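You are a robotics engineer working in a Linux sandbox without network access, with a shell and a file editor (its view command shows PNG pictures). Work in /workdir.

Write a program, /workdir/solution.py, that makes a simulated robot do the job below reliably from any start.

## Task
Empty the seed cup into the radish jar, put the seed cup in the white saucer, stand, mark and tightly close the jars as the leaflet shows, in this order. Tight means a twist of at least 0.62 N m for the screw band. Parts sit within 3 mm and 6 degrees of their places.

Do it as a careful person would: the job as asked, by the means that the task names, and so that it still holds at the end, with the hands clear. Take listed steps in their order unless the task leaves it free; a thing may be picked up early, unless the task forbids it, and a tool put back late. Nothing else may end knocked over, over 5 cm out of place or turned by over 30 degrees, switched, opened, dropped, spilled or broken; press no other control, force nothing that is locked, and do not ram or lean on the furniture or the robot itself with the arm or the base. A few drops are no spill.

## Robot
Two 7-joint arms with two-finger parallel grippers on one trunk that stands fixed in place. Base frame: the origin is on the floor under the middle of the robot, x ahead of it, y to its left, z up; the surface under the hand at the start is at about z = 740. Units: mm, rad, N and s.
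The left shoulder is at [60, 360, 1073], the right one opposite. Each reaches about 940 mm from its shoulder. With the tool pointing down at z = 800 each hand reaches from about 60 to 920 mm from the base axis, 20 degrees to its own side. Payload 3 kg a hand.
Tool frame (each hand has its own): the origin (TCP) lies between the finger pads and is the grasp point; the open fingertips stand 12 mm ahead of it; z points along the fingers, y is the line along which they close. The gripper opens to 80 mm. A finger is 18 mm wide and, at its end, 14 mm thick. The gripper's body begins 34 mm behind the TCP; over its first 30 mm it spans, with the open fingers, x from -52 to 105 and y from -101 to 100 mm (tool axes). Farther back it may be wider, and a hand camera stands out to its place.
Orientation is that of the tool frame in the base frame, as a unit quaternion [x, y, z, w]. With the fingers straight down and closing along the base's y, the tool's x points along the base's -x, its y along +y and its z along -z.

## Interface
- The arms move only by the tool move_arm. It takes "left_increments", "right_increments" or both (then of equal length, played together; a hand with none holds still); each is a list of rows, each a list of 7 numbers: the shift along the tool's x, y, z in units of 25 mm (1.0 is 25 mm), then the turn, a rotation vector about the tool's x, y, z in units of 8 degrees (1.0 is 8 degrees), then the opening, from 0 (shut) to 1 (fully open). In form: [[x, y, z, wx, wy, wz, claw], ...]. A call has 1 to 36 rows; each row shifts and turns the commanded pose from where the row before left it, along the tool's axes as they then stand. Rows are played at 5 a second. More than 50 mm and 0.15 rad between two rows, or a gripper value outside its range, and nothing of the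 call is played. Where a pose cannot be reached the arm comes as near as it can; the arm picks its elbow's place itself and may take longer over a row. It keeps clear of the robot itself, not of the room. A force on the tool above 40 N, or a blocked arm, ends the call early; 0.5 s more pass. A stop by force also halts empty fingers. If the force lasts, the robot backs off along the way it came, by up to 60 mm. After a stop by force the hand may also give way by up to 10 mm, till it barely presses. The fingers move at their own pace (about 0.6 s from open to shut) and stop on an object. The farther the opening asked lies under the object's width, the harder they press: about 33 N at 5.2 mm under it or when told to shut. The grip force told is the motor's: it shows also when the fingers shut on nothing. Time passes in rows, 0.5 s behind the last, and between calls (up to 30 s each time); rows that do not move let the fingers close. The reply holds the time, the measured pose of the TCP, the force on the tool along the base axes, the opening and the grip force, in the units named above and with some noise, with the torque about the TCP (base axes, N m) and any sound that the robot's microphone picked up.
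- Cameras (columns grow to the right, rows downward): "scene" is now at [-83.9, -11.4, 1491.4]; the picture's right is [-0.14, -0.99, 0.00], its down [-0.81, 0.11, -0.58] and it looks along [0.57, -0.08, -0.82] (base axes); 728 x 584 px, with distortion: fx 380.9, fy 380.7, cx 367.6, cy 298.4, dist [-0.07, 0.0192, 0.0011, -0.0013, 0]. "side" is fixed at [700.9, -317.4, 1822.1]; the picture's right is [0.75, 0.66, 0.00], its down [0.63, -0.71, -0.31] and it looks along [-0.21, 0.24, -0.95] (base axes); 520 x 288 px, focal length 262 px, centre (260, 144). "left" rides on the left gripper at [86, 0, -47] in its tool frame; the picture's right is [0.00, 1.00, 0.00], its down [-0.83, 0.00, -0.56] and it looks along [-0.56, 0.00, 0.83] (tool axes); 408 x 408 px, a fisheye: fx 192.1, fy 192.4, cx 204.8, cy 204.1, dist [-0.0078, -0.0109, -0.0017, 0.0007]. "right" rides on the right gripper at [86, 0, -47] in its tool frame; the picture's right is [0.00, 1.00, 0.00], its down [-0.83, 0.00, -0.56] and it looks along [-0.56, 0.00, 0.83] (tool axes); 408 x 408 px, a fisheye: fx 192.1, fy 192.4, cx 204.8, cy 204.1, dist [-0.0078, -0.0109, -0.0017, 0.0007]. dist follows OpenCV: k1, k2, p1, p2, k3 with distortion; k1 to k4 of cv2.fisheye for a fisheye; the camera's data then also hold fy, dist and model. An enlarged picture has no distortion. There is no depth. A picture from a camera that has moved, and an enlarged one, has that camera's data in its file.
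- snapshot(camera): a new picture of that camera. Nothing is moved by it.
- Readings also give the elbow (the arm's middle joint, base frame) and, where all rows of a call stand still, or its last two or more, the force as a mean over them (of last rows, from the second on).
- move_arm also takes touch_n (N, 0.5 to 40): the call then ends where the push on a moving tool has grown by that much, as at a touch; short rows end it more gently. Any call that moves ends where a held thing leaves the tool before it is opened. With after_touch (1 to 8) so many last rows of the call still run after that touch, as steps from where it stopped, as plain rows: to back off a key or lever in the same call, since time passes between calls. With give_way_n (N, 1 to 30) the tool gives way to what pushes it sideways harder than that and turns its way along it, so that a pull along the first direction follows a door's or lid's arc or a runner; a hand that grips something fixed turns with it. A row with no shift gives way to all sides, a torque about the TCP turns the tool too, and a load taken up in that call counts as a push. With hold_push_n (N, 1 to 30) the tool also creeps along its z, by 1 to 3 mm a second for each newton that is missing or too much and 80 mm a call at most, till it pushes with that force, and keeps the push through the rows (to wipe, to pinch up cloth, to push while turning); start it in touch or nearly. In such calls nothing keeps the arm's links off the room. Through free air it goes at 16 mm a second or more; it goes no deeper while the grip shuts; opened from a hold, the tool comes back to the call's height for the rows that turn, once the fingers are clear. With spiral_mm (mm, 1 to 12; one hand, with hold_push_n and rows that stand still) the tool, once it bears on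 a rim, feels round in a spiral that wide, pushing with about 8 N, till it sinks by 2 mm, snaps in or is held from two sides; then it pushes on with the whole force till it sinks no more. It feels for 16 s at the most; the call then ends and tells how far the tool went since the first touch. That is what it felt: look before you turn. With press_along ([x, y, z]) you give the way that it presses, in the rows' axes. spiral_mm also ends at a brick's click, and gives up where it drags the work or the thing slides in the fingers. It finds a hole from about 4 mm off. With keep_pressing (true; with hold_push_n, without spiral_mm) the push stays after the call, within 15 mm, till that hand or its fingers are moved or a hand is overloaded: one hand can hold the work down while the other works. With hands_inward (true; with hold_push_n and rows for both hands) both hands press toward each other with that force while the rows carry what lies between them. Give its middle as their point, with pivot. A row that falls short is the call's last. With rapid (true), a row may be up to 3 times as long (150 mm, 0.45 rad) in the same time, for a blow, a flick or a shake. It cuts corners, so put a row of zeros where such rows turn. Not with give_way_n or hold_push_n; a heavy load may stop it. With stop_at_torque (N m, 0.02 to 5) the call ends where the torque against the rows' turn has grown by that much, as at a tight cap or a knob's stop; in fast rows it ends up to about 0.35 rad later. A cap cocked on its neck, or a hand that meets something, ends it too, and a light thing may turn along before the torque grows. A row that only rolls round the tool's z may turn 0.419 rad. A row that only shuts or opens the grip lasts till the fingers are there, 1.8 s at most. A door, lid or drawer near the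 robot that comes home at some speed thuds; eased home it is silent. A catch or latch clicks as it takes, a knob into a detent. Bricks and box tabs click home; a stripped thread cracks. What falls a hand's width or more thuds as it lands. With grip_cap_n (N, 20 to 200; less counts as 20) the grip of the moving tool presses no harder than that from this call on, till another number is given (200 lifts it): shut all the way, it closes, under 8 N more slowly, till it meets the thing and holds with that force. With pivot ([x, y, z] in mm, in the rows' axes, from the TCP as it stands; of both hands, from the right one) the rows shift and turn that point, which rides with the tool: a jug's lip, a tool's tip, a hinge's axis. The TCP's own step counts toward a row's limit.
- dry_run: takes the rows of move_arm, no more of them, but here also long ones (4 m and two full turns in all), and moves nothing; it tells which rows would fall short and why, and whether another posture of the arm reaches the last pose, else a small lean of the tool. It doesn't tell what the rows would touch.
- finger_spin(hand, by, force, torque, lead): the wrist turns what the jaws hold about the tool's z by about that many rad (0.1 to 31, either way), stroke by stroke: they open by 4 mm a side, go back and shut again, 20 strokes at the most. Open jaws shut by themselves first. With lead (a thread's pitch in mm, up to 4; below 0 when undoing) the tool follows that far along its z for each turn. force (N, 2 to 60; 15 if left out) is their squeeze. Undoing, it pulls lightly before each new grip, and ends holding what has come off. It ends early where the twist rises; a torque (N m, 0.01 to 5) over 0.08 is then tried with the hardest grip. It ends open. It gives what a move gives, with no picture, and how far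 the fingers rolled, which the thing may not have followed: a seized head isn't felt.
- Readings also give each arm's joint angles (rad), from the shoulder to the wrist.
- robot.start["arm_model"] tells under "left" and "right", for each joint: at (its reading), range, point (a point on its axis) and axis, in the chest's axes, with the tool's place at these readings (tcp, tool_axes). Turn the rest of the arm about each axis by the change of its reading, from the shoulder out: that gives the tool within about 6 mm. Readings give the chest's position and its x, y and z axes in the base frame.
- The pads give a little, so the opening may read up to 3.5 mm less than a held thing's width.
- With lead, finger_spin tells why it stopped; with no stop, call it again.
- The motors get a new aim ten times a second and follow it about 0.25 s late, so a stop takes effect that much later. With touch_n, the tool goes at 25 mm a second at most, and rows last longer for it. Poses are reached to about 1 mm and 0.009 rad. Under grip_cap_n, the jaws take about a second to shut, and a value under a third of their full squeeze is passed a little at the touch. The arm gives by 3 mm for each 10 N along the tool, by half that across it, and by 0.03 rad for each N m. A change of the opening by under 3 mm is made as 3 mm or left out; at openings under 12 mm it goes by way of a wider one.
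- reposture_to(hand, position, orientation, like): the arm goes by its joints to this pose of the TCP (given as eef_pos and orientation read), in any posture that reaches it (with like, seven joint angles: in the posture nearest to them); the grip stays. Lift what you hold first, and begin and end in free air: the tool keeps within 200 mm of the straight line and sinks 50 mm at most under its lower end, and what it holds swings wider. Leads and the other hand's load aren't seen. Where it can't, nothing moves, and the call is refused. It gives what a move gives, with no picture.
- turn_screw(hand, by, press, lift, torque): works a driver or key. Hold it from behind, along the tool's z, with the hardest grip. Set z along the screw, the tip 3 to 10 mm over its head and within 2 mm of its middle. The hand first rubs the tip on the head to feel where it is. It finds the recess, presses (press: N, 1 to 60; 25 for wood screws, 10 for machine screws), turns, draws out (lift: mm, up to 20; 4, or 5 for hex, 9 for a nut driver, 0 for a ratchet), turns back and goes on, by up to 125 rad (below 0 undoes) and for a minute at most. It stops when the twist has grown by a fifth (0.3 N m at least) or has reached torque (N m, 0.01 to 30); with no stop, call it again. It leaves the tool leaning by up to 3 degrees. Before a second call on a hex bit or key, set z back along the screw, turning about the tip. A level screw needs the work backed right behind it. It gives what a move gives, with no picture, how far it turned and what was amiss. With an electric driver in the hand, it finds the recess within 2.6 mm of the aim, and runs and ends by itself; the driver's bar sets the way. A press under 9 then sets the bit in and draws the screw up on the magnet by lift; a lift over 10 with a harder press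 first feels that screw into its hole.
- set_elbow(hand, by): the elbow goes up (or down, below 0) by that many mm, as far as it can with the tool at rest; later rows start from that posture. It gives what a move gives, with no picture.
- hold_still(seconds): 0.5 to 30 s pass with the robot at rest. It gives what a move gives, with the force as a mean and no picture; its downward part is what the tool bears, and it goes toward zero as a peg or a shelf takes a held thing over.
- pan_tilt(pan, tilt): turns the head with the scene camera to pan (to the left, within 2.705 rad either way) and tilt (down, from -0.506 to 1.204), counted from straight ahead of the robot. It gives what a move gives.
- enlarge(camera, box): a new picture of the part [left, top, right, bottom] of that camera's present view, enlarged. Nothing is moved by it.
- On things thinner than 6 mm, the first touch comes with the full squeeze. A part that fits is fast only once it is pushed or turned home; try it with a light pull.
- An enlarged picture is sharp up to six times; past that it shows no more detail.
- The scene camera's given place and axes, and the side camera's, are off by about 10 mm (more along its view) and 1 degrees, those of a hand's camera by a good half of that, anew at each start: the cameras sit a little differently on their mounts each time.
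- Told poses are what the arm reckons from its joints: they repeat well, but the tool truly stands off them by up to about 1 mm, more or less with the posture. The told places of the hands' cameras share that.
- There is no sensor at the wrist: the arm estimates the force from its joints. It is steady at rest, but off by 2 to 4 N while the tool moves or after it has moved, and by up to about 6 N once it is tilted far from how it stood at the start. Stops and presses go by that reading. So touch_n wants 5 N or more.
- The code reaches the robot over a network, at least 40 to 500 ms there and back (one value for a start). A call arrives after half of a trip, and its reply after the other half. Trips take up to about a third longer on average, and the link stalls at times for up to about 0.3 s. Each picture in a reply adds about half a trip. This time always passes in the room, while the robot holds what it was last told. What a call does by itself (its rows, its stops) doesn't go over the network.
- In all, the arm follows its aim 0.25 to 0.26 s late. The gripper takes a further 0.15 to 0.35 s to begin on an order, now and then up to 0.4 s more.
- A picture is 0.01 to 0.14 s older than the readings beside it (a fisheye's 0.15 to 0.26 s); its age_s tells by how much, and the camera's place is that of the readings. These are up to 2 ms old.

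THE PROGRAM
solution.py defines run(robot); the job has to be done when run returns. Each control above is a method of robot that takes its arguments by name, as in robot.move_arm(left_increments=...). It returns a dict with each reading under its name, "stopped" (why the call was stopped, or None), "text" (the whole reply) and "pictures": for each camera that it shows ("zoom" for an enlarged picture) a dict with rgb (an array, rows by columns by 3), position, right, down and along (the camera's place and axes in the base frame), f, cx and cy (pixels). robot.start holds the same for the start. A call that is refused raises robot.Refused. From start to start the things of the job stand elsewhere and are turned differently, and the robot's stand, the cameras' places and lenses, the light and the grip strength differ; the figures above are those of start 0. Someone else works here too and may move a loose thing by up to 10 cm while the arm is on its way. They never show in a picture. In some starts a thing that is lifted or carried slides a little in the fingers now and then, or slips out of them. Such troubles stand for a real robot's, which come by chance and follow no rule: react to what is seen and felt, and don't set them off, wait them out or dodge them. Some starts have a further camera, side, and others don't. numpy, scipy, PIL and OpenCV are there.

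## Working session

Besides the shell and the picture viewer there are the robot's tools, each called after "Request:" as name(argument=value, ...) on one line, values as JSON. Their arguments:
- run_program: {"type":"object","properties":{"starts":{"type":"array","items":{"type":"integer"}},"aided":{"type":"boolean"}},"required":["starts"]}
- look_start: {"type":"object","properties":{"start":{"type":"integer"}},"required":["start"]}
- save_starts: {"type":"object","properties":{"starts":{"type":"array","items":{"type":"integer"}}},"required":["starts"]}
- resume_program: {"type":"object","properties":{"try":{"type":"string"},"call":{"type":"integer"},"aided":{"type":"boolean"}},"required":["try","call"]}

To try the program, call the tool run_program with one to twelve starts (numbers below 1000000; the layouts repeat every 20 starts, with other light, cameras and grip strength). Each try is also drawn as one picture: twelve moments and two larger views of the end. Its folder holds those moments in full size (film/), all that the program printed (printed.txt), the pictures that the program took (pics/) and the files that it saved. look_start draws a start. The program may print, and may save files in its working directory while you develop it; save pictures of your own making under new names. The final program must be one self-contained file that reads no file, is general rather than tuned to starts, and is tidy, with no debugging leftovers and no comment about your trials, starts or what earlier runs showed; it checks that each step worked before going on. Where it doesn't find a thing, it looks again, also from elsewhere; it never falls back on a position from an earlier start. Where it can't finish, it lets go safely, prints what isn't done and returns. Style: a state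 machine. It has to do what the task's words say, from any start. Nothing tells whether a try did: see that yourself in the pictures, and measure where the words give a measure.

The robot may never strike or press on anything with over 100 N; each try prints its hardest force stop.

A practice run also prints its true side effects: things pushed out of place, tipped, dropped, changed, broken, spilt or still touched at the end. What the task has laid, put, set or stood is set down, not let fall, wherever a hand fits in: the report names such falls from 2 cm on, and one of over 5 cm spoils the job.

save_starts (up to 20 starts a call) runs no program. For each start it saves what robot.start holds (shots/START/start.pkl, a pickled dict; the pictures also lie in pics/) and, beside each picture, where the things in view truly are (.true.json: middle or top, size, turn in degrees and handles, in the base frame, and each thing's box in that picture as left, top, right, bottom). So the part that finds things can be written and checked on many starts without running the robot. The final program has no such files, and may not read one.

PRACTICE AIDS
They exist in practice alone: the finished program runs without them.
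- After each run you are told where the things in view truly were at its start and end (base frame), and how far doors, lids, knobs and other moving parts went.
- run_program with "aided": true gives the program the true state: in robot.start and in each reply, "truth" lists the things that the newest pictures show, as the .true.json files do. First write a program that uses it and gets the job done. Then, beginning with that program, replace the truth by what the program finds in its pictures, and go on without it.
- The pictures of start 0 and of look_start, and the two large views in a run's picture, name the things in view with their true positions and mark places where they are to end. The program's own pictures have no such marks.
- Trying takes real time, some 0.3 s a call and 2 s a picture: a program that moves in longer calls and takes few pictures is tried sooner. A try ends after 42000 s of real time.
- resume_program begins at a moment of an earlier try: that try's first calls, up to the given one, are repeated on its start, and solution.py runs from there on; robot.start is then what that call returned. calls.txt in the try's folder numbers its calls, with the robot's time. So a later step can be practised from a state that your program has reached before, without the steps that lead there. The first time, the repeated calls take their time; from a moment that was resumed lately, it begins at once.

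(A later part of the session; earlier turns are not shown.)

```bash
cd /workdir && cat src/10_head.py src/20_arm.py src/30_things.py
```

```text
"""Sprouting jars: pour the seed, then stand, mark and tightly close the three jars.

Lengths are in mm and angles in degrees, in the base frame. A pose of a hand is
(x, y, z, yaw, lean): at yaw 0 and lean 0 the fingers point down and the hand's camera
is on the robot's side; a positive lean swings the fingers away from the camera's side.
"""
import copy
from collections import Counter, namedtuple
from contextlib import suppress
from functools import partial
from itertools import islice, product

import cv2
import numpy as np
from scipy.ndimage import map_coordinates
from scipy.optimize import least_squares, minimize
from scipy.spatial.transform import Rotation

TABLE = 740.0


class Trouble(Exception):
    """A step did not work."""


class Missing(Trouble):
    """A thing is not seen where it should be."""


class NoWay(Trouble):
    """A hand cannot get to where it should go."""


def first(items):
    return next(iter(items), None)


def heading(angle):
    """Level unit vectors (x, y) at these angles."""
    angle = np.radians(angle)
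    return np.stack([np.cos(angle), np.sin(angle)], -1)


def bearing(vector):
    return np.degrees(np.arctan2(vector[1], vector[0]))


def wrap(angle, period=360.0):
    return (angle + period / 2) % period - period / 2


def tool_axes(yaw, lean):
    """Rotation matrices of the tool frame."""
    yaw, lean = np.broadcast_arrays(np.radians(yaw), np.radians(lean))
    cy, sy, cl, sl = np.cos(yaw), np.sin(yaw), np.cos(lean), np.sin(lean)
    rows = [[-cy * cl, -sy, cy * sl], [-sy * cl, cy, sy * sl], [-sl, 0 * cy, -cl]]
    return np.stack([np.stack(row, -1) for row in rows], -2)


def pose(xy, z, yaw, lean=0.0):
    """Poses from their parts, which may be arrays."""
    xy = np.asarray(xy, float)
    return np.stack(np.broadcast_arrays(xy[..., 0], xy[..., 1], z, yaw, lean), -1).astype(float)


def lifted(xy, z):
    return pose(xy, z, 0)[..., :3]


def at_height(poses, z):
    poses = np.array(poses, float)
    poses[..., 2] = z
    return poses


def subdivide(ways, step, turn):
    """Evenly spaced poses along ways (way, corner, 5), without the first corner."""
    parts = []
    for k in range(ways.shape[1] - 1):
        leg = ways[:, k + 1] - ways[:, k]
        count = max(np.linalg.norm(leg[:, :3], axis=1).max() / step,
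                    np.linalg.norm(leg[:, 3:], axis=1).max() / turn, 1.0)
        share = np.linspace(0, 1, int(np.ceil(count)) + 1)[1:]
        parts.append(ways[:, k, None] + share[:, None] * leg[:, None])
    return np.concatenate(parts, 1)


# ---------------------------------------------------------------- arms and hands

# Joint angles at a hand's home. With the elbow out, the wrist is freer to lean the hand forward.
ELBOW_UP = np.array([0, -0.36, -0.09, 2.32, -0.03, 1.18, -1.11])
ELBOW_OUT = np.array([0.7, -0.48, -0.68, 2.31, -0.32, 1.23, -0.87])


class Arm:
    """Kinematics of one arm, to foresee how it will follow a way."""

    def __init__(self, start, name):
        model = start["arm_model"][name]
        chest = np.array(start["chest axes"], float).T
        origin = np.array(start["chest position"], float)
        self.rest = np.array(model["at"], float)
        self.limits = np.array(model["range"], float)
        self.limits[3, 0] = 0.68  # keeps the elbow from straightening
        self.points = np.array(model["point"]) @ chest.T + origin
        self.axes = np.array(model["axis"]) @ chest.T
        self.axes /= np.linalg.norm(self.axes, axis=1)[:, None]
        self.tcp = chest @ model["tcp"] + origin
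        self.tool = chest @ np.array(model["tool_axes"]).T
        self.skews = [np.cross(np.eye(3), axis) for axis in self.axes]

    def forward(self, joints):
        """TCP, tool axes, joint points and joint axes for rows of joint angles."""
        turn, shift = np.tile(np.eye(3), (len(joints), 1, 1)), np.zeros((len(joints), 3))
        points, axes = [], []
        for point, axis, skew, angle in zip(self.points, self.axes, self.skews, (joints - self.rest).T):
            points.append(turn @ point + shift)
            axes.append(turn @ axis)
            angle = angle[:, None, None]
            turn = turn @ (np.eye(3) + np.sin(angle) * skew + (1 - np.cos(angle)) * (skew @ skew))
            shift = points[-1] - turn @ point
        return turn @ self.tcp + shift, turn @ self.tool, np.stack(points, 1), np.stack(axes, 1)

    def follow(self, joints, poses):
        """Follows poses (way, step, 5) by the least joint motion.

        Gives the joint angles, the wrist's and the elbow's places and the miss at each step.
        """
        joints = np.tile(joints, (len(poses), 1)).astype(float)
        track, links, misses = [], [], []
        for goal in poses.transpose(1, 0, 2):
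            wanted = tool_axes(goal[:, 3], goal[:, 4])
            for _ in range(3):
                tcp, tool, points, axes = self.forward(joints)
                twist = np.cross(tool, wanted, axis=1).sum(2) / 2
                error = np.hstack([(goal[:, :3] - tcp) / 1000, twist])
                jac = np.concatenate([np.cross(axes, (tcp[:, None] - points) / 1000), axes], 2)
                gram = jac.transpose(0, 2, 1) @ jac + 1e-4 * np.eye(6)
                joints = joints + np.clip(jac @ np.linalg.solve(gram, error[..., None]), -0.3, 0.3)[..., 0]
            track.append(joints)
            links.append(points[:, [5, 3]])
            misses.append(1000 * np.linalg.norm(error[:, :3], axis=1))
        return np.stack(track, 1), np.stack(links, 1), np.stack(misses, 1)

    def stretch(self, poses):
        """Least distance from the shoulder to the wrist at these poses (719 at full stretch)."""
        along = tool_axes(poses[..., 3], poses[..., 4])[..., 2]
        reach = poses[..., :3] - 207 * along - self.points[1]
        axial = (reach * along).sum(-1)
        return np.hypot(axial, np.sqrt((reach ** 2).sum(-1) - axial ** 2) - 88)


class Hand:
    """Moves one hand along ways of poses and keeps its readings."""

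    def __init__(self, robot, name):
        self.robot, self.name = robot, name
        self.side = 1 if name == "left" else -1
        self.arm = Arm(robot.start, name)
        self.opening = 80.0
        self.held, self.origin = None, None  # the load, and the pose at which it was gripped
        self.hang, self.ahead = 0.0, 0.0  # how far the load's foot is under the TCP, and ahead of it
        self.width = 0.0  # the gap on the load
        self.mount = np.zeros(6)
        self.home = pose((500, 400 * self.side), 1120, -60 * self.side)
        self.yaws = -60 * self.side + np.arange(-210.0, 211, 15)
        self.read(robot.start)
        self.aim_at, self.aim_axes = self.at, self.axes
        self.goal = pose(self.at[:2], self.at[2], bearing(self.axes[:, 1]) - 90)
        self.lens = robot.start["pictures"][name]
        self.lens_axes = np.array([self.lens[k] for k in ("right", "down", "along")]) @ self.axes
        self.lens_told = (self.lens["position"] - self.at) @ self.axes

    @property
    def lens_at(self):
        """The camera's place in the tool frame."""
        return self.lens_told + self.mount[:3] @ self.lens_axes

    def look(self, points):
        """An enlarged picture that shows these points."""
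        lens = self.lens
        seen = ((points - self.at) @ self.axes - self.lens_at) @ self.lens_axes.T
        aside = np.linalg.norm(seen[:, :2], axis=1, keepdims=True)
        pixels = [lens["cx"], lens["cy"]] + lens["f"] * np.arctan2(aside, seen[:, 2:]) * seen[:, :2] / aside
        frame = np.clip([pixels.min(0), pixels.max(0)], 0, lens["rgb"].shape[1::-1])
        reply = self.robot.enlarge(camera=self.name, box=[int(v) for v in frame.ravel()])
        return View(reply["pictures"]["zoom"]).corrected(self.mount)

    def look_at(self, xy, z, span):
        """An enlarged picture of a level disc round a place."""
        return self.look(lifted(xy + span * heading(np.arange(0, 360, 30)), z))

    def holds(self):
        """Whether the fingers are as far apart as their load is wide."""
        return abs(self.gap - self.width) < 3

    def unload(self):
        """Gives up the load."""
        thing, self.held, self.hang, self.ahead = self.held, None, 0.0, 0.0
        return thing

    def strayed(self):
        """Whether the arm stands otherwise than if it had come straight from its home."""
        track = self.arm.follow(ELBOW_UP, subdivide(np.array([[self.home, self.goal]]), 25, 8))[0]
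        return np.abs(track[0, -1] - self.joints).max() > 0.6

    def read(self, reply):
        self.at = np.array(reply[self.name + "_eef_pos"], float)
        self.axes = Rotation.from_quat(reply[self.name + "_orientation"]).as_matrix()
        self.joints = np.array(reply[self.name + "_joint angles"], float)
        self.force = np.array(reply[self.name + "_contact_force"], float)
        self.moment = np.array(reply[self.name + "_moment"], float)
        self.gap = float(reply[self.name + "_finger_gap"])
        self.reply = reply

    def sync(self):
        """Takes the measured pose for the one that the next rows start from."""
        self.aim_at, self.aim_axes = self.at, self.axes
        yaw = self.goal[3] + wrap(bearing(self.axes[:, 1]) - 90 - self.goal[3])
        self.goal = pose(self.at[:2], self.at[2], yaw, np.degrees(np.arctan2(-self.axes[2, 0], -self.axes[2, 2])))

    def play(self, rows, **options):
        rows = [[float(v) for v in row] + [float(np.clip(self.opening / 80, 0, 1))] for row in rows]
        self.read(self.robot.move_arm(**{self.name + "_increments": rows}, **options))
        return self.reply["stopped"]

    def move(self, *corners, step=40.0, turn=8.0, **options):
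        """Goes through the corners; tells why it stopped early, if it did."""
        poses = subdivide(np.array([[self.goal, *corners]], float), step, turn)[0]
        for part in np.array_split(poses, int(np.ceil(len(poses) / 36))):
            rows = []
            for place, axes in zip(part[:, :3], tool_axes(part[:, 3], part[:, 4])):
                twist = Rotation.from_matrix(self.aim_axes.T @ axes).as_rotvec(degrees=True)
                rows.append([*(self.aim_axes.T @ (place - self.aim_at) / 25), *(twist / 8)])
                self.aim_at, self.aim_axes = place, axes
            self.goal = part[-1]
            stopped = self.play(rows, **options)
            if stopped or "out of reach" in self.reply["text"]:
                self.sync()
                return stopped or "out of reach"
        return None

    def go(self, *corners, **options):
        """Goes through the corners, where nothing should be in the way."""
        stopped = self.move(*corners, **options)
        if stopped:
            raise Trouble(f"the {self.name} hand was {stopped}")

    def reposture(self, goal, joints):
        """Goes to a pose by the joints, into the posture nearest to these angles."""
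        orientation = Rotation.from_matrix(tool_axes(*goal[3:])).as_quat()
        self.read(self.robot.reposture_to(hand=self.name, position=goal[:3].tolist(), orientation=orientation.tolist(),
                                          like=joints.tolist()))
        self.sync()

    def roll(self, angle, rate=20.0, **options):
        """Turns about the fingers' axis, clockwise as seen from behind them."""
        count = int(np.ceil(abs(angle) / rate))
        self.aim_axes = self.aim_axes @ Rotation.from_euler("z", angle, degrees=True).as_matrix()
        self.goal = self.goal - [0, 0, 0, angle, 0]
        stopped = self.play([[0, 0, 0, 0, 0, angle / count / 8]] * count, **options)
        if stopped or "hold_push_n" in options:
            self.sync()
        return stopped

    def rest(self, rows=3):
        self.play([[0] * 6] * rows)

    def jaws(self, opening, **options):
        self.opening = opening
        self.play([[0] * 6], **options)

    def trim(self, goal):
        """Goes to a pose in free air and corrects it by its measured error."""
        self.go(goal, step=20)
        for gain in (0.8, 0.5):
            wanted = tool_axes(goal[3], goal[4])
            shift = goal[:3] - self.at
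            twist = Rotation.from_matrix(self.axes.T @ wanted).as_rotvec(degrees=True)
            if np.linalg.norm(shift) < 0.4 and np.linalg.norm(twist) < 0.3:
                break
            self.play([[*(gain * wanted.T @ shift / 25), *(gain * twist / 8)]])


# ---------------------------------------------------------------- the things of the job

SEEDS = ("radish", "mung", "lentil")  # from left to right, seen from the stand's slots
BOARD_FLOOR, BOARD_RIM = TABLE + 6, TABLE + 10
STAND_TOP, WELL_FLOOR, RACK_TOP = TABLE + 34, TABLE + 12, TABLE + 28
HEIGHT = {"jar": 105, "closed jar": 114, "cup": 34, "saucer": 15, "screen": 13, "band": 20, "marker": 48, "stand": 34,
          "lying jar": 58, "lying closed jar": 58, "lying marker": 4}
RADIUS = {"jar": 29, "closed jar": 29, "cup": 20, "saucer": 46.5, "screen": 24.5, "band": 28}
WELL_DEPTH = STAND_TOP - WELL_FLOOR
LABEL_TOP, LABEL_MIDDLE, PLATE_MIDDLE = 76.5, 67.0, 35.0  # over a jar's foot, and over a marker's
LOOK = 195.0  # height of a hand's camera over what it measures
WELL_RADIUS, WELL_PITCH = 30.25, 86
STAND_HALF = np.array([56.0, 132.0])
BOARD_HALF = np.array([155.0, 135.0])


class Thing:
    """Something on the table. Its own x axis (at the angle turn) points away from its front."""

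    def __init__(self, kind, xy=(0, 0), turn=0.0, seed=None):
        self.kind, self.seed = kind, seed
        self.xy, self.turn, self.foot = np.array(xy, float), turn, TABLE
        self.seen = None  # where the head's camera has seen it, till a hand's camera measures it
        self.measured, self.placed = False, False
        self.returned = False  # whether it has been put back after trouble
        self.absent = []  # places at which it was looked for in vain

    def __str__(self):
        return f"{self.seed} {self.kind}" if self.seed else self.kind

    @property
    def top(self):
        return self.foot + HEIGHT[self.kind]

    def rests_at(self, xy, foot):
        self.xy, self.foot, self.seen, self.measured = np.array(xy), foot, None, True

    def spot(self, back, left):
        """The place of a point given in the thing's own axes."""
        return self.xy + back * heading(self.turn) + left * heading(self.turn + 90)

    def own(self, xy):
        """Places in the thing's own axes."""
        return (xy - self.xy) @ heading(np.array([self.turn, self.turn + 90])).T

    def well(self, seed):
        return self.spot(14, WELL_PITCH * (1 - SEEDS.index(seed)))

    def slot(self, seed):
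        return self.spot(-42, WELL_PITCH * (1 - SEEDS.index(seed)))

    def blocks(self):
        """Upright blocks (x, y, turn, half depth, half width, rounding, top) that enclose it."""
        def block(back, left, depth, width, top):
            return (*self.spot(back, left), self.turn, depth, width, 0, top)

        if self.kind in RADIUS:
            return [(*self.xy, 0, 0, 0, RADIUS[self.kind], self.top)]
        if self.kind == "marker":
            return [block(0, 0, 2, 22, self.top)]
        if self.kind == "stand":
            return [block(0, 0, *STAND_HALF, STAND_TOP)]
        if self.kind == "leaflet":
            return [block(95, 0, 95 - 16 * k, 212, TABLE + 53 * (k + 1)) for k in range(5)]
        depth, width = BOARD_HALF
        rims = [block(s * (depth - 2), 0, 2, width, BOARD_RIM) for s in (1, -1)]
        rims += [block(0, s * (width - 2), depth, 2, BOARD_RIM) for s in (1, -1)]
        rack = [block(100, 0, 11, 110, RACK_TOP)] if self.kind == "band board" else []
        return [block(0, 0, depth, width, BOARD_FLOOR)] + rims + rack


def ring(radius, start=0, end=360):
    """Points and normals along an arc."""
    normals = heading(np.linspace(start, end, int(radius * (end - start) / 60) + 4, endpoint=False))
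    return radius * normals, normals


def line(start, end):
    """Points and normals along a line."""
    start, end = np.array(start, float), np.array(end, float)
    points = np.linspace(start, end, int(np.linalg.norm(end - start)) + 2)
    return points, np.tile(heading(bearing(end - start) - 90), (len(points), 1))


def box(depth, width):
    """Points and normals round a rectangle with these half sides."""
    corners = [(depth, -width), (depth, width), (-depth, width), (-depth, -width)]
    return joined(line(corners[k - 1], corners[k]) for k in range(4))


def hoop(along, radius):
    """Points and normals of a circle round a lying jar, as seen from over its label."""
    across, up = radius * heading(np.linspace(20, 160, 40)).T
    points = np.stack(np.broadcast_arrays(along, across), -1) * (LOOK / (LOOK - up))[:, None]
    return points, np.tile([1.0, 0.0], (len(points), 1))


def sides(start, end, half):
    """Points and normals along two lines on either side of the x axis."""
    return joined(line((start, s * half), (end, s * half)) for s in (1, -1))


def joined(outlines):
    return tuple(np.vstack(part) for part in zip(*outlines))


def laid(outline, xy=(0, 0), turn=0.0, scale=1.0):
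    axes = heading(np.array([turn, turn + 90]))
    return scale * outline[0] @ axes + xy, outline[1] @ axes


def in_a_row(outline, back):
    """An outline repeated at the stand's three stations."""
    return joined(laid(outline, (back, WELL_PITCH * k)) for k in (1, 0, -1))


SLOT_VIEW = box(2.5, 8.5)
MARKER_VIEW = joined([box(2, 22.2)] + 6 * [sides(-1.3, 1.3, 22.2)])
# Lying things are placed by the middle of the label or the plate, and their x axis points to their top.
BODY_VIEW = joined([hoop(-9.3, 29.2), hoop(9.3, 29.2), hoop(-66, 28), sides(-63, 16, 29.2)])
LYING_VIEW = {"lying jar": joined([BODY_VIEW, sides(27, 37, 25), hoop(38, 25)]),
              "lying closed jar": joined([BODY_VIEW, sides(28, 46, 28), hoop(27, 28), hoop(47, 28)]),
              "lying marker": joined([box(13, 22), sides(-33, -14, 8), sides(-33, -14, 8)])}
STAND_VIEW = joined([in_a_row(ring(WELL_RADIUS), 14), in_a_row(SLOT_VIEW, -42), box(*STAND_HALF)])
```

```bash
cd /workdir && cat src/40_see.py src/50_plan.py
```

```text
# ---------------------------------------------------------------- pictures

def soft(value, edge, width):
    """0 below the edge and 1 above it, with a ramp of this width."""
    return np.clip((value - edge) / width + 0.5, 0, 1)


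class View:
    """A picture without distortion and its camera."""

    def __init__(self, picture):
        self.at = np.array(picture["position"], float)
        self.axes = np.array([picture[k] for k in ("right", "down", "along")], float)
        self.f, self.centre = float(picture["f"]), np.array([picture["cx"], picture["cy"]], float)
        self.logs = cv2.GaussianBlur(np.log(picture["rgb"].astype(np.float32) + 6), (0, 0), 0.6)

    def corrected(self, mount):
        """The same view from a camera that is shifted (mm) and turned (degrees) on its mount."""
        view = copy.copy(self)
        view.at = self.at + mount[:3] @ self.axes
        view.axes = Rotation.from_rotvec(mount[3:], degrees=True).as_matrix() @ self.axes
        return view

    def without_shading(self):
        """The same view with nothing but its colours, so that shadows show no edges."""
        view = copy.copy(self)
        view.logs = (self.logs - self.logs.mean(-1, keepdims=True)) / 2
        return view

    def project(self, points):
        seen = (points - self.at) @ self.axes.T
        return self.centre + self.f * seen[..., :2] / np.maximum(seen[..., 2:], 1e-3)

    def meet(self, pixels, z):
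        """Where the rays through these pixels meet a level plane."""
        rays = (pixels - self.centre) / self.f @ self.axes[:2] + self.axes[2]
        return self.at[:2] + rays[..., :2] * (z - self.at[2]) / rays[..., 2:]

    def sample(self, points):
        """Logarithms of the colours at a 2-d array of points; NaN outside the picture."""
        return cv2.remap(self.logs, self.project(points).astype(np.float32), None, cv2.INTER_LINEAR,
                         borderMode=cv2.BORDER_CONSTANT, borderValue=(np.nan,) * 3)


def tones(logs):
    """Redness, yellowness and brightness."""
    return np.stack([logs[..., 0] - logs[..., 1], logs[..., 1] - logs[..., 2], logs.mean(-1)], -1)


def paint(tone, name):
    """How well tones, taken against the table's, match a colour: 0 to 1."""
    red, yellow, bright = np.moveaxis(tone, -1, 0)
    if name == "radish":
        return soft(red - yellow, 0.7, 0.4)
    if name == "mung":
        return soft(-red, 0.22, 0.2) * soft(yellow, 0.22, 0.2)
    if name == "lentil":
        return soft(red, 0.4, 0.15) * soft(red + yellow, 0.98, 0.25) * soft(yellow - red, -0.22, 0.2)
    if name == "wood":
        return soft(red, 0.15, 0.1) * soft(yellow, 0.14, 0.1) * soft(-red, -0.7, 0.2)
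    if name == "white":
        return soft(bright, 0.15, 0.3) * soft(-yellow, -0.15, 0.1) * soft(red, 0.03, 0.06) * soft(-red, -0.3, 0.1)
    if name == "dark":
        return soft(-bright, 0.5, 0.6) * soft(-red, -0.8, 0.2)
    return soft(-abs(red), -0.1, 0.08) * soft(-abs(yellow), -0.15, 0.1)


class Chart:
    """Views laid flat on level planes, where outlines and colours are looked for."""

    def __init__(self, views, low, high, cell):
        self.views, self.cell = views, cell
        self.xy = np.stack(np.meshgrid(*(np.arange(a, b, cell) for a, b in zip(low, high)), indexing="ij"), -1)
        self.table = np.zeros(3, np.float32)
        self.layers, self.edge_layers, self.paints = {}, {}, {}

    def layer(self, z):
        if z not in self.layers:
            points = lifted(self.xy, z)
            logs = np.full(points.shape, np.nan, np.float32)
            for view in self.views:
                logs = np.where(np.isnan(logs), view.sample(points), logs)
            self.layers[z] = logs
        return self.layers[z]

    def edges(self, z):
        """Edge directions as doubled angles, of strength 0 to 1."""
        if z not in self.edge_layers:
            gx, gy = (np.nan_to_num(cv2.Sobel(self.layer(z), cv2.CV_32F, k, 1 - k, scale=1 / 8)) for k in (0, 1))
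            power = (gx ** 2 + gy ** 2).sum(-1) + 0.04 ** 2
            self.edge_layers[z] = [cv2.GaussianBlur(part.sum(-1) / power, (0, 0), 0.8)
                                   for part in (gx ** 2 - gy ** 2, 2 * gx * gy)]
        return self.edge_layers[z]

    def gather(self, values, points, weights=1.0):
        """For each place, the mean of the values at the points round it."""
        half = int(np.abs(points).max() / self.cell) + 2
        kernel = np.zeros((2 * half + 1,) * 2, np.float32)
        np.add.at(kernel, tuple(np.round(points / self.cell).astype(int).T + half), weights / len(points))
        return cv2.filter2D(values, -1, kernel, borderType=cv2.BORDER_CONSTANT)

    def outline(self, z, outline):
        points, (nx, ny) = outline[0], outline[1].T
        along, across = self.edges(z)
        return self.gather(along, points, nx ** 2 - ny ** 2) + self.gather(across, points, 2 * nx * ny)

    def colour(self, z, name, outline):
        if (z, name) not in self.paints:
            values = np.nan_to_num(paint(tones(self.layer(z)) - self.table, name)).astype(np.float32)
            if name in SEEDS:  # fill in the lettering
                values = cv2.morphologyEx(values, cv2.MORPH_CLOSE, np.ones((5, 5), np.uint8))
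            self.paints[z, name] = values
        return self.gather(self.paints[z, name], outline[0])

    def near(self, xy, radius):
        return np.linalg.norm(self.xy - xy, axis=-1) < radius

    def peak(self, scores):
        """The best score and its place."""
        best = np.unravel_index(np.argmax(scores), scores.shape)
        return float(scores[best]), self.xy[best].copy()

    def best_turn(self, scoring, turns):
        """The best score, place and turn."""
        return max(((*self.peak(scoring(turn)), turn) for turn in turns), key=lambda found: found[0])


class Survey(Chart):
    """Finds the things roughly, in pictures taken from the robot's side."""

    def __init__(self, views):
        super().__init__(views, (330, -620), (1040, 620), 2.0)
        tone = tones(self.layer(TABLE))[(self.xy[..., 0] > 430) & (self.xy[..., 0] < 850)]
        tone = tone[~np.isnan(tone[:, 0])]
        low, high = np.percentile(tone[:, 0], [10, 35])
        self.table = np.median(tone[(tone[:, 0] >= low) & (tone[:, 0] <= high)], axis=0)

    def board(self, side):
        def scoring(turn):
            rim, inside, outside = (laid(box(*(BOARD_HALF + d)), turn=turn) for d in (-1, -10, 10))
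            scores = (self.outline(BOARD_RIM, rim) + self.colour(BOARD_RIM, "wood", inside)
                      - self.colour(BOARD_RIM, "wood", outside))
            return np.where(self.xy[..., 1] * side > 120, scores, 0)

        turn = self.best_turn(scoring, np.arange(-28.0, 29, 4))[2]
        return self.best_turn(scoring, turn + np.arange(-3.0, 3.1, 1))

    def leaflet(self):
        def scoring(turn):
            foot, inside, outside = (laid(line((d, -205), (d, 205)), turn=turn) for d in (0, 12, -12))
            beside = laid(joined(line((20, s * 235), (90, s * 245)) for s in (1, -1)), turn=turn)
            return (self.outline(TABLE, foot) / 2 + self.colour(TABLE, "white", inside)
                    - self.colour(TABLE, "white", outside) - self.colour(TABLE, "white", beside) / 2)

        return self.best_turn(scoring, np.arange(-24.0, 25, 3))

    def stand(self):
        def scoring(turn):
            sizes = [self.outline(STAND_TOP, laid(STAND_VIEW, turn=turn, scale=scale)) for scale in (0.97, 1.0, 1.03)]
            return 2 * np.max(sizes, axis=0) + self.colour(STAND_TOP, "wood", laid(box(*(STAND_HALF - 6)), turn=turn)) / 2

        turn = self.best_turn(scoring, np.arange(-180.0, 180, 4))[2]
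        return self.best_turn(scoring, turn + np.add.outer([0, 180], np.arange(-3.0, 3.1, 1)).ravel())

    def patches(self, seed, z):
        """How much each place looks like a small patch in a seed's colour."""
        return self.colour(z, seed, joined(map(ring, (3, 8, 13)))) - self.colour(z, seed, ring(48))

    def scores(self, kind, foot, seed=None):
        """How much each place looks like a thing of this kind with its foot at this height."""
        top = foot + HEIGHT[kind]
        if kind == "saucer":
            return self.outline(top, ring(46.5)) + self.colour(top, "white", joined(map(ring, (15, 30, 40))))
        if kind == "screen":
            return (self.outline(top, ring(24.5)) + self.outline(top, ring(17.9)) / 2
                    + self.colour(top, "white", ring(21)) - self.colour(top, "white", ring(32))
                    - 2 * self.colour(top, "dark", ring(13)))
        if kind == "band":
            return (self.outline(top, ring(28)) + self.outline(top, ring(19))
                    + self.colour(top, "dark", ring(13, -60, 60)) / 2 - self.colour(top, "white", ring(12)))
        if kind == "cup":
            return (self.outline(top, ring(20)) / 2 + self.colour(top, "radish", ring(18))
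                    + self.colour(top - 20, "radish", ring(19, 130, 230)) / 2 - self.colour(top, "radish", ring(30, -80, 80)))
        if kind == "marker":
            face, beside = line((0, -19), (0, 19)), joined(line((0, s * 27), (0, s * 36)) for s in (1, -1))
            return (sum(self.colour(top - d, seed, face) for d in (3, 21)) + self.colour(top - 12, seed, face) / 2
                    - self.colour(top - 12, seed, beside) - self.colour(top + 8, seed, face))
        front = ring(29, 110, 250)
        label = sum(self.colour(foot + z, seed, front) for z in (55, 62, 69)) / 3
        mouth = self.outline(top, ring(23 if kind == "jar" else 28))
        return 2 * label - sum(self.colour(foot + z, seed, front) for z in (44, 79)) / 2 + mouth / 2


class Closeup(Chart):
    """Measures one outline exactly, in a picture taken from straight above it."""

    def __init__(self, view, xy, span, cell=0.4):
        super().__init__([view], xy - span, xy + span, cell)
        self.middle = xy

    def any_way(self, z, outline, within):
        """Score, place and turn of an outline that lies near the middle and may point anywhere."""
        near = self.near(self.middle, within)
        return self.best_turn(lambda turn: near * self.outline(z, laid(outline, turn=turn)), np.arange(-180.0, 180, 4))

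    def fit(self, z, outline, turn, within):
        """Score, place, turn and scale of the outline, which lies near the middle."""
        def scoring(scale):
            scores = self.outline(z, laid(outline, turn=turn or 0.0, scale=scale))
            return np.where(self.near(self.middle, within), scores, -1)

        _, xy, scale = self.best_turn(scoring, np.arange(0.94, 1.07, 0.02))
        fields = [cv2.GaussianBlur(field, (0, 0), 0.8) for field in self.edges(z)]

        def misfit(guess):
            points, normals = laid(outline, guess[:2], 0.0 if turn is None else guess[3], guess[2])
            cells = ((points - self.xy[0, 0]) / self.cell).T
            along, across = (map_coordinates(field, cells, order=1) for field in fields)
            return -np.mean(along * (normals[:, 0] ** 2 - normals[:, 1] ** 2) + across * 2 * normals.prod(1))

        start = np.array([*xy, scale, turn or 0.0])
        simplex = np.vstack([start, start + np.diag([0.4, 0.4, 0.01, 1.5])])
        best = minimize(misfit, start, method="Nelder-Mead", options={"initial_simplex": simplex, "xatol": 0.01})
        return -best.fun, best.x[:2], None if turn is None else best.x[3], best.x[2]


# ---------------------------------------------------------------- ways that touch nothing

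CARRY = 905.0  # height of the TCP at which the fingers clear everything but the leaflet
SURROUNDINGS = [(700, y, 0, 400, 200, 0, TABLE + 60) for y in (-780, 780)] + [(700, 0, 0, 900, 900, 0, TABLE)]


def lattice(xs, ys, zs):
    return np.stack(np.meshgrid(xs, ys, zs), -1).reshape(-1, 3)


def hand_shape(opening):
    """Points on the hand, in the tool frame."""
    across = np.linspace(-102, 102, 15)
    parts = [lattice([0], across, [-34]), lattice([-52, -40], [-25, 0, 25], [-44, -63, -82]),
             lattice([68, 87, 106], [-14, 0, 14], [-32, -50, -68]), lattice([45, 70], [0], [-90])]
    parts += [lattice([-x, x], across, [z]) for x, z in ((19, -34), (23, -58), (28, -84), (32, -110))]
    parts += [lifted(45 * heading(np.arange(0, 360, 30)), z) for z in (-110, -165)]
    parts += [lifted(90 * heading(np.arange(-96, 97, 24)), z) for z in (-120, -165)]
    for side in (1, -1):
        parts.append(lattice([-9, 0, 9], side * (opening / 2 + np.array([0, 7, 14])), [12, 0]))
        parts.append(lattice([-11, 11], side * (opening / 2 + np.array([10, 27])), [-16, -28]))
    return np.vstack(parts)


def room(points, blocks):
    """Distance of points from the blocks. Heights are known better and count threefold."""
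    least = np.full(points.shape[:-1], np.inf, np.float32)
    x, y, z = np.moveaxis(points.astype(np.float32), -1, 0)
    for bx, by, turn, depth, width, rounding, top in blocks:
        near = 3 * (z - top) < 60
        (c, s), dx, dy = heading(turn), x[near] - bx, y[near] - by
        aside = np.hypot(np.maximum(abs(c * dx + s * dy) - depth, 0), np.maximum(abs(c * dy - s * dx) - width, 0))
        least[near] = np.minimum(least[near], np.maximum(aside - rounding, 3 * (z[near] - top)))
    return np.minimum(least, 60)


def hand_room(poses, shape, blocks):
    points = np.einsum("...ij,pj->...pi", tool_axes(poses[..., 3], poses[..., 4]), shape)
    return room(points + poses[..., None, :3], blocks).min(-1)


def routes(start, *goals, height=CARRY):
    """Ways from a pose up, across and down to the first goals, and on through the others."""
    goals = np.broadcast_arrays(*(np.atleast_2d(goal) for goal in goals))
    starts = np.broadcast_to(start, goals[0].shape)
    over = [at_height(end, np.maximum(end[:, 2], height)) for end in (starts, goals[0])]
    return np.stack([starts, *over, *goals], 1)


def rank_ways(arm, joints, ways, costs, shape, blocks, margin=5.0, reserve=0.1):
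    """The ways that the arm can follow without touching anything, with their last joints, best first."""
    costs = costs + np.abs(np.diff(ways[..., 3:], axis=1)).sum((1, 2)) / 150
    stretch = arm.stretch(ways).max(1)
    clear = hand_room(ways[:, 3:], shape, blocks).min(1)
    costs = costs + np.maximum(stretch - 670, 0) / 15 + np.maximum(24 - clear, 0) / 5
    order = [k for k in np.argsort(costs) if stretch[k] < 708 and clear[k] > margin]
    for start in range(0, len(order), 16):
        batch = np.array(order[start:start + 16])
        poses = subdivide(ways[batch], 25, 8)
        track, links, miss = arm.follow(joints, poses)
        spare = np.minimum(track - arm.limits[:, 0], arm.limits[:, 1] - track).min((1, 2))
        jump = np.abs(np.diff(track, axis=1)).max((1, 2))
        forearm = links[:, :, :1] + np.linspace(0, 0.6, 4)[:, None] * np.diff(links, axis=2)
        forearm = forearm[..., None, :] + 60 * np.vstack([np.eye(3), -np.eye(3)])
        away = np.linalg.norm(poses[..., :3] - ways[batch, :1, :3], axis=2) > 60
        clear = np.where(away, hand_room(poses, shape, blocks), 60).min(1)
        good = (spare > reserve) & (jump < 0.6) & (miss.max(1) < 3) & (clear > margin)
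        good &= room(forearm, blocks).min((1, 2, 3)) > 10
        total = costs[batch] + 5 * np.maximum(0.4 - spare, 0) + 6 * np.maximum(jump - 0.2, 0)
        for k in np.argsort(total):
            if good[k]:
                yield ways[batch[k]], track[k, -1]
```

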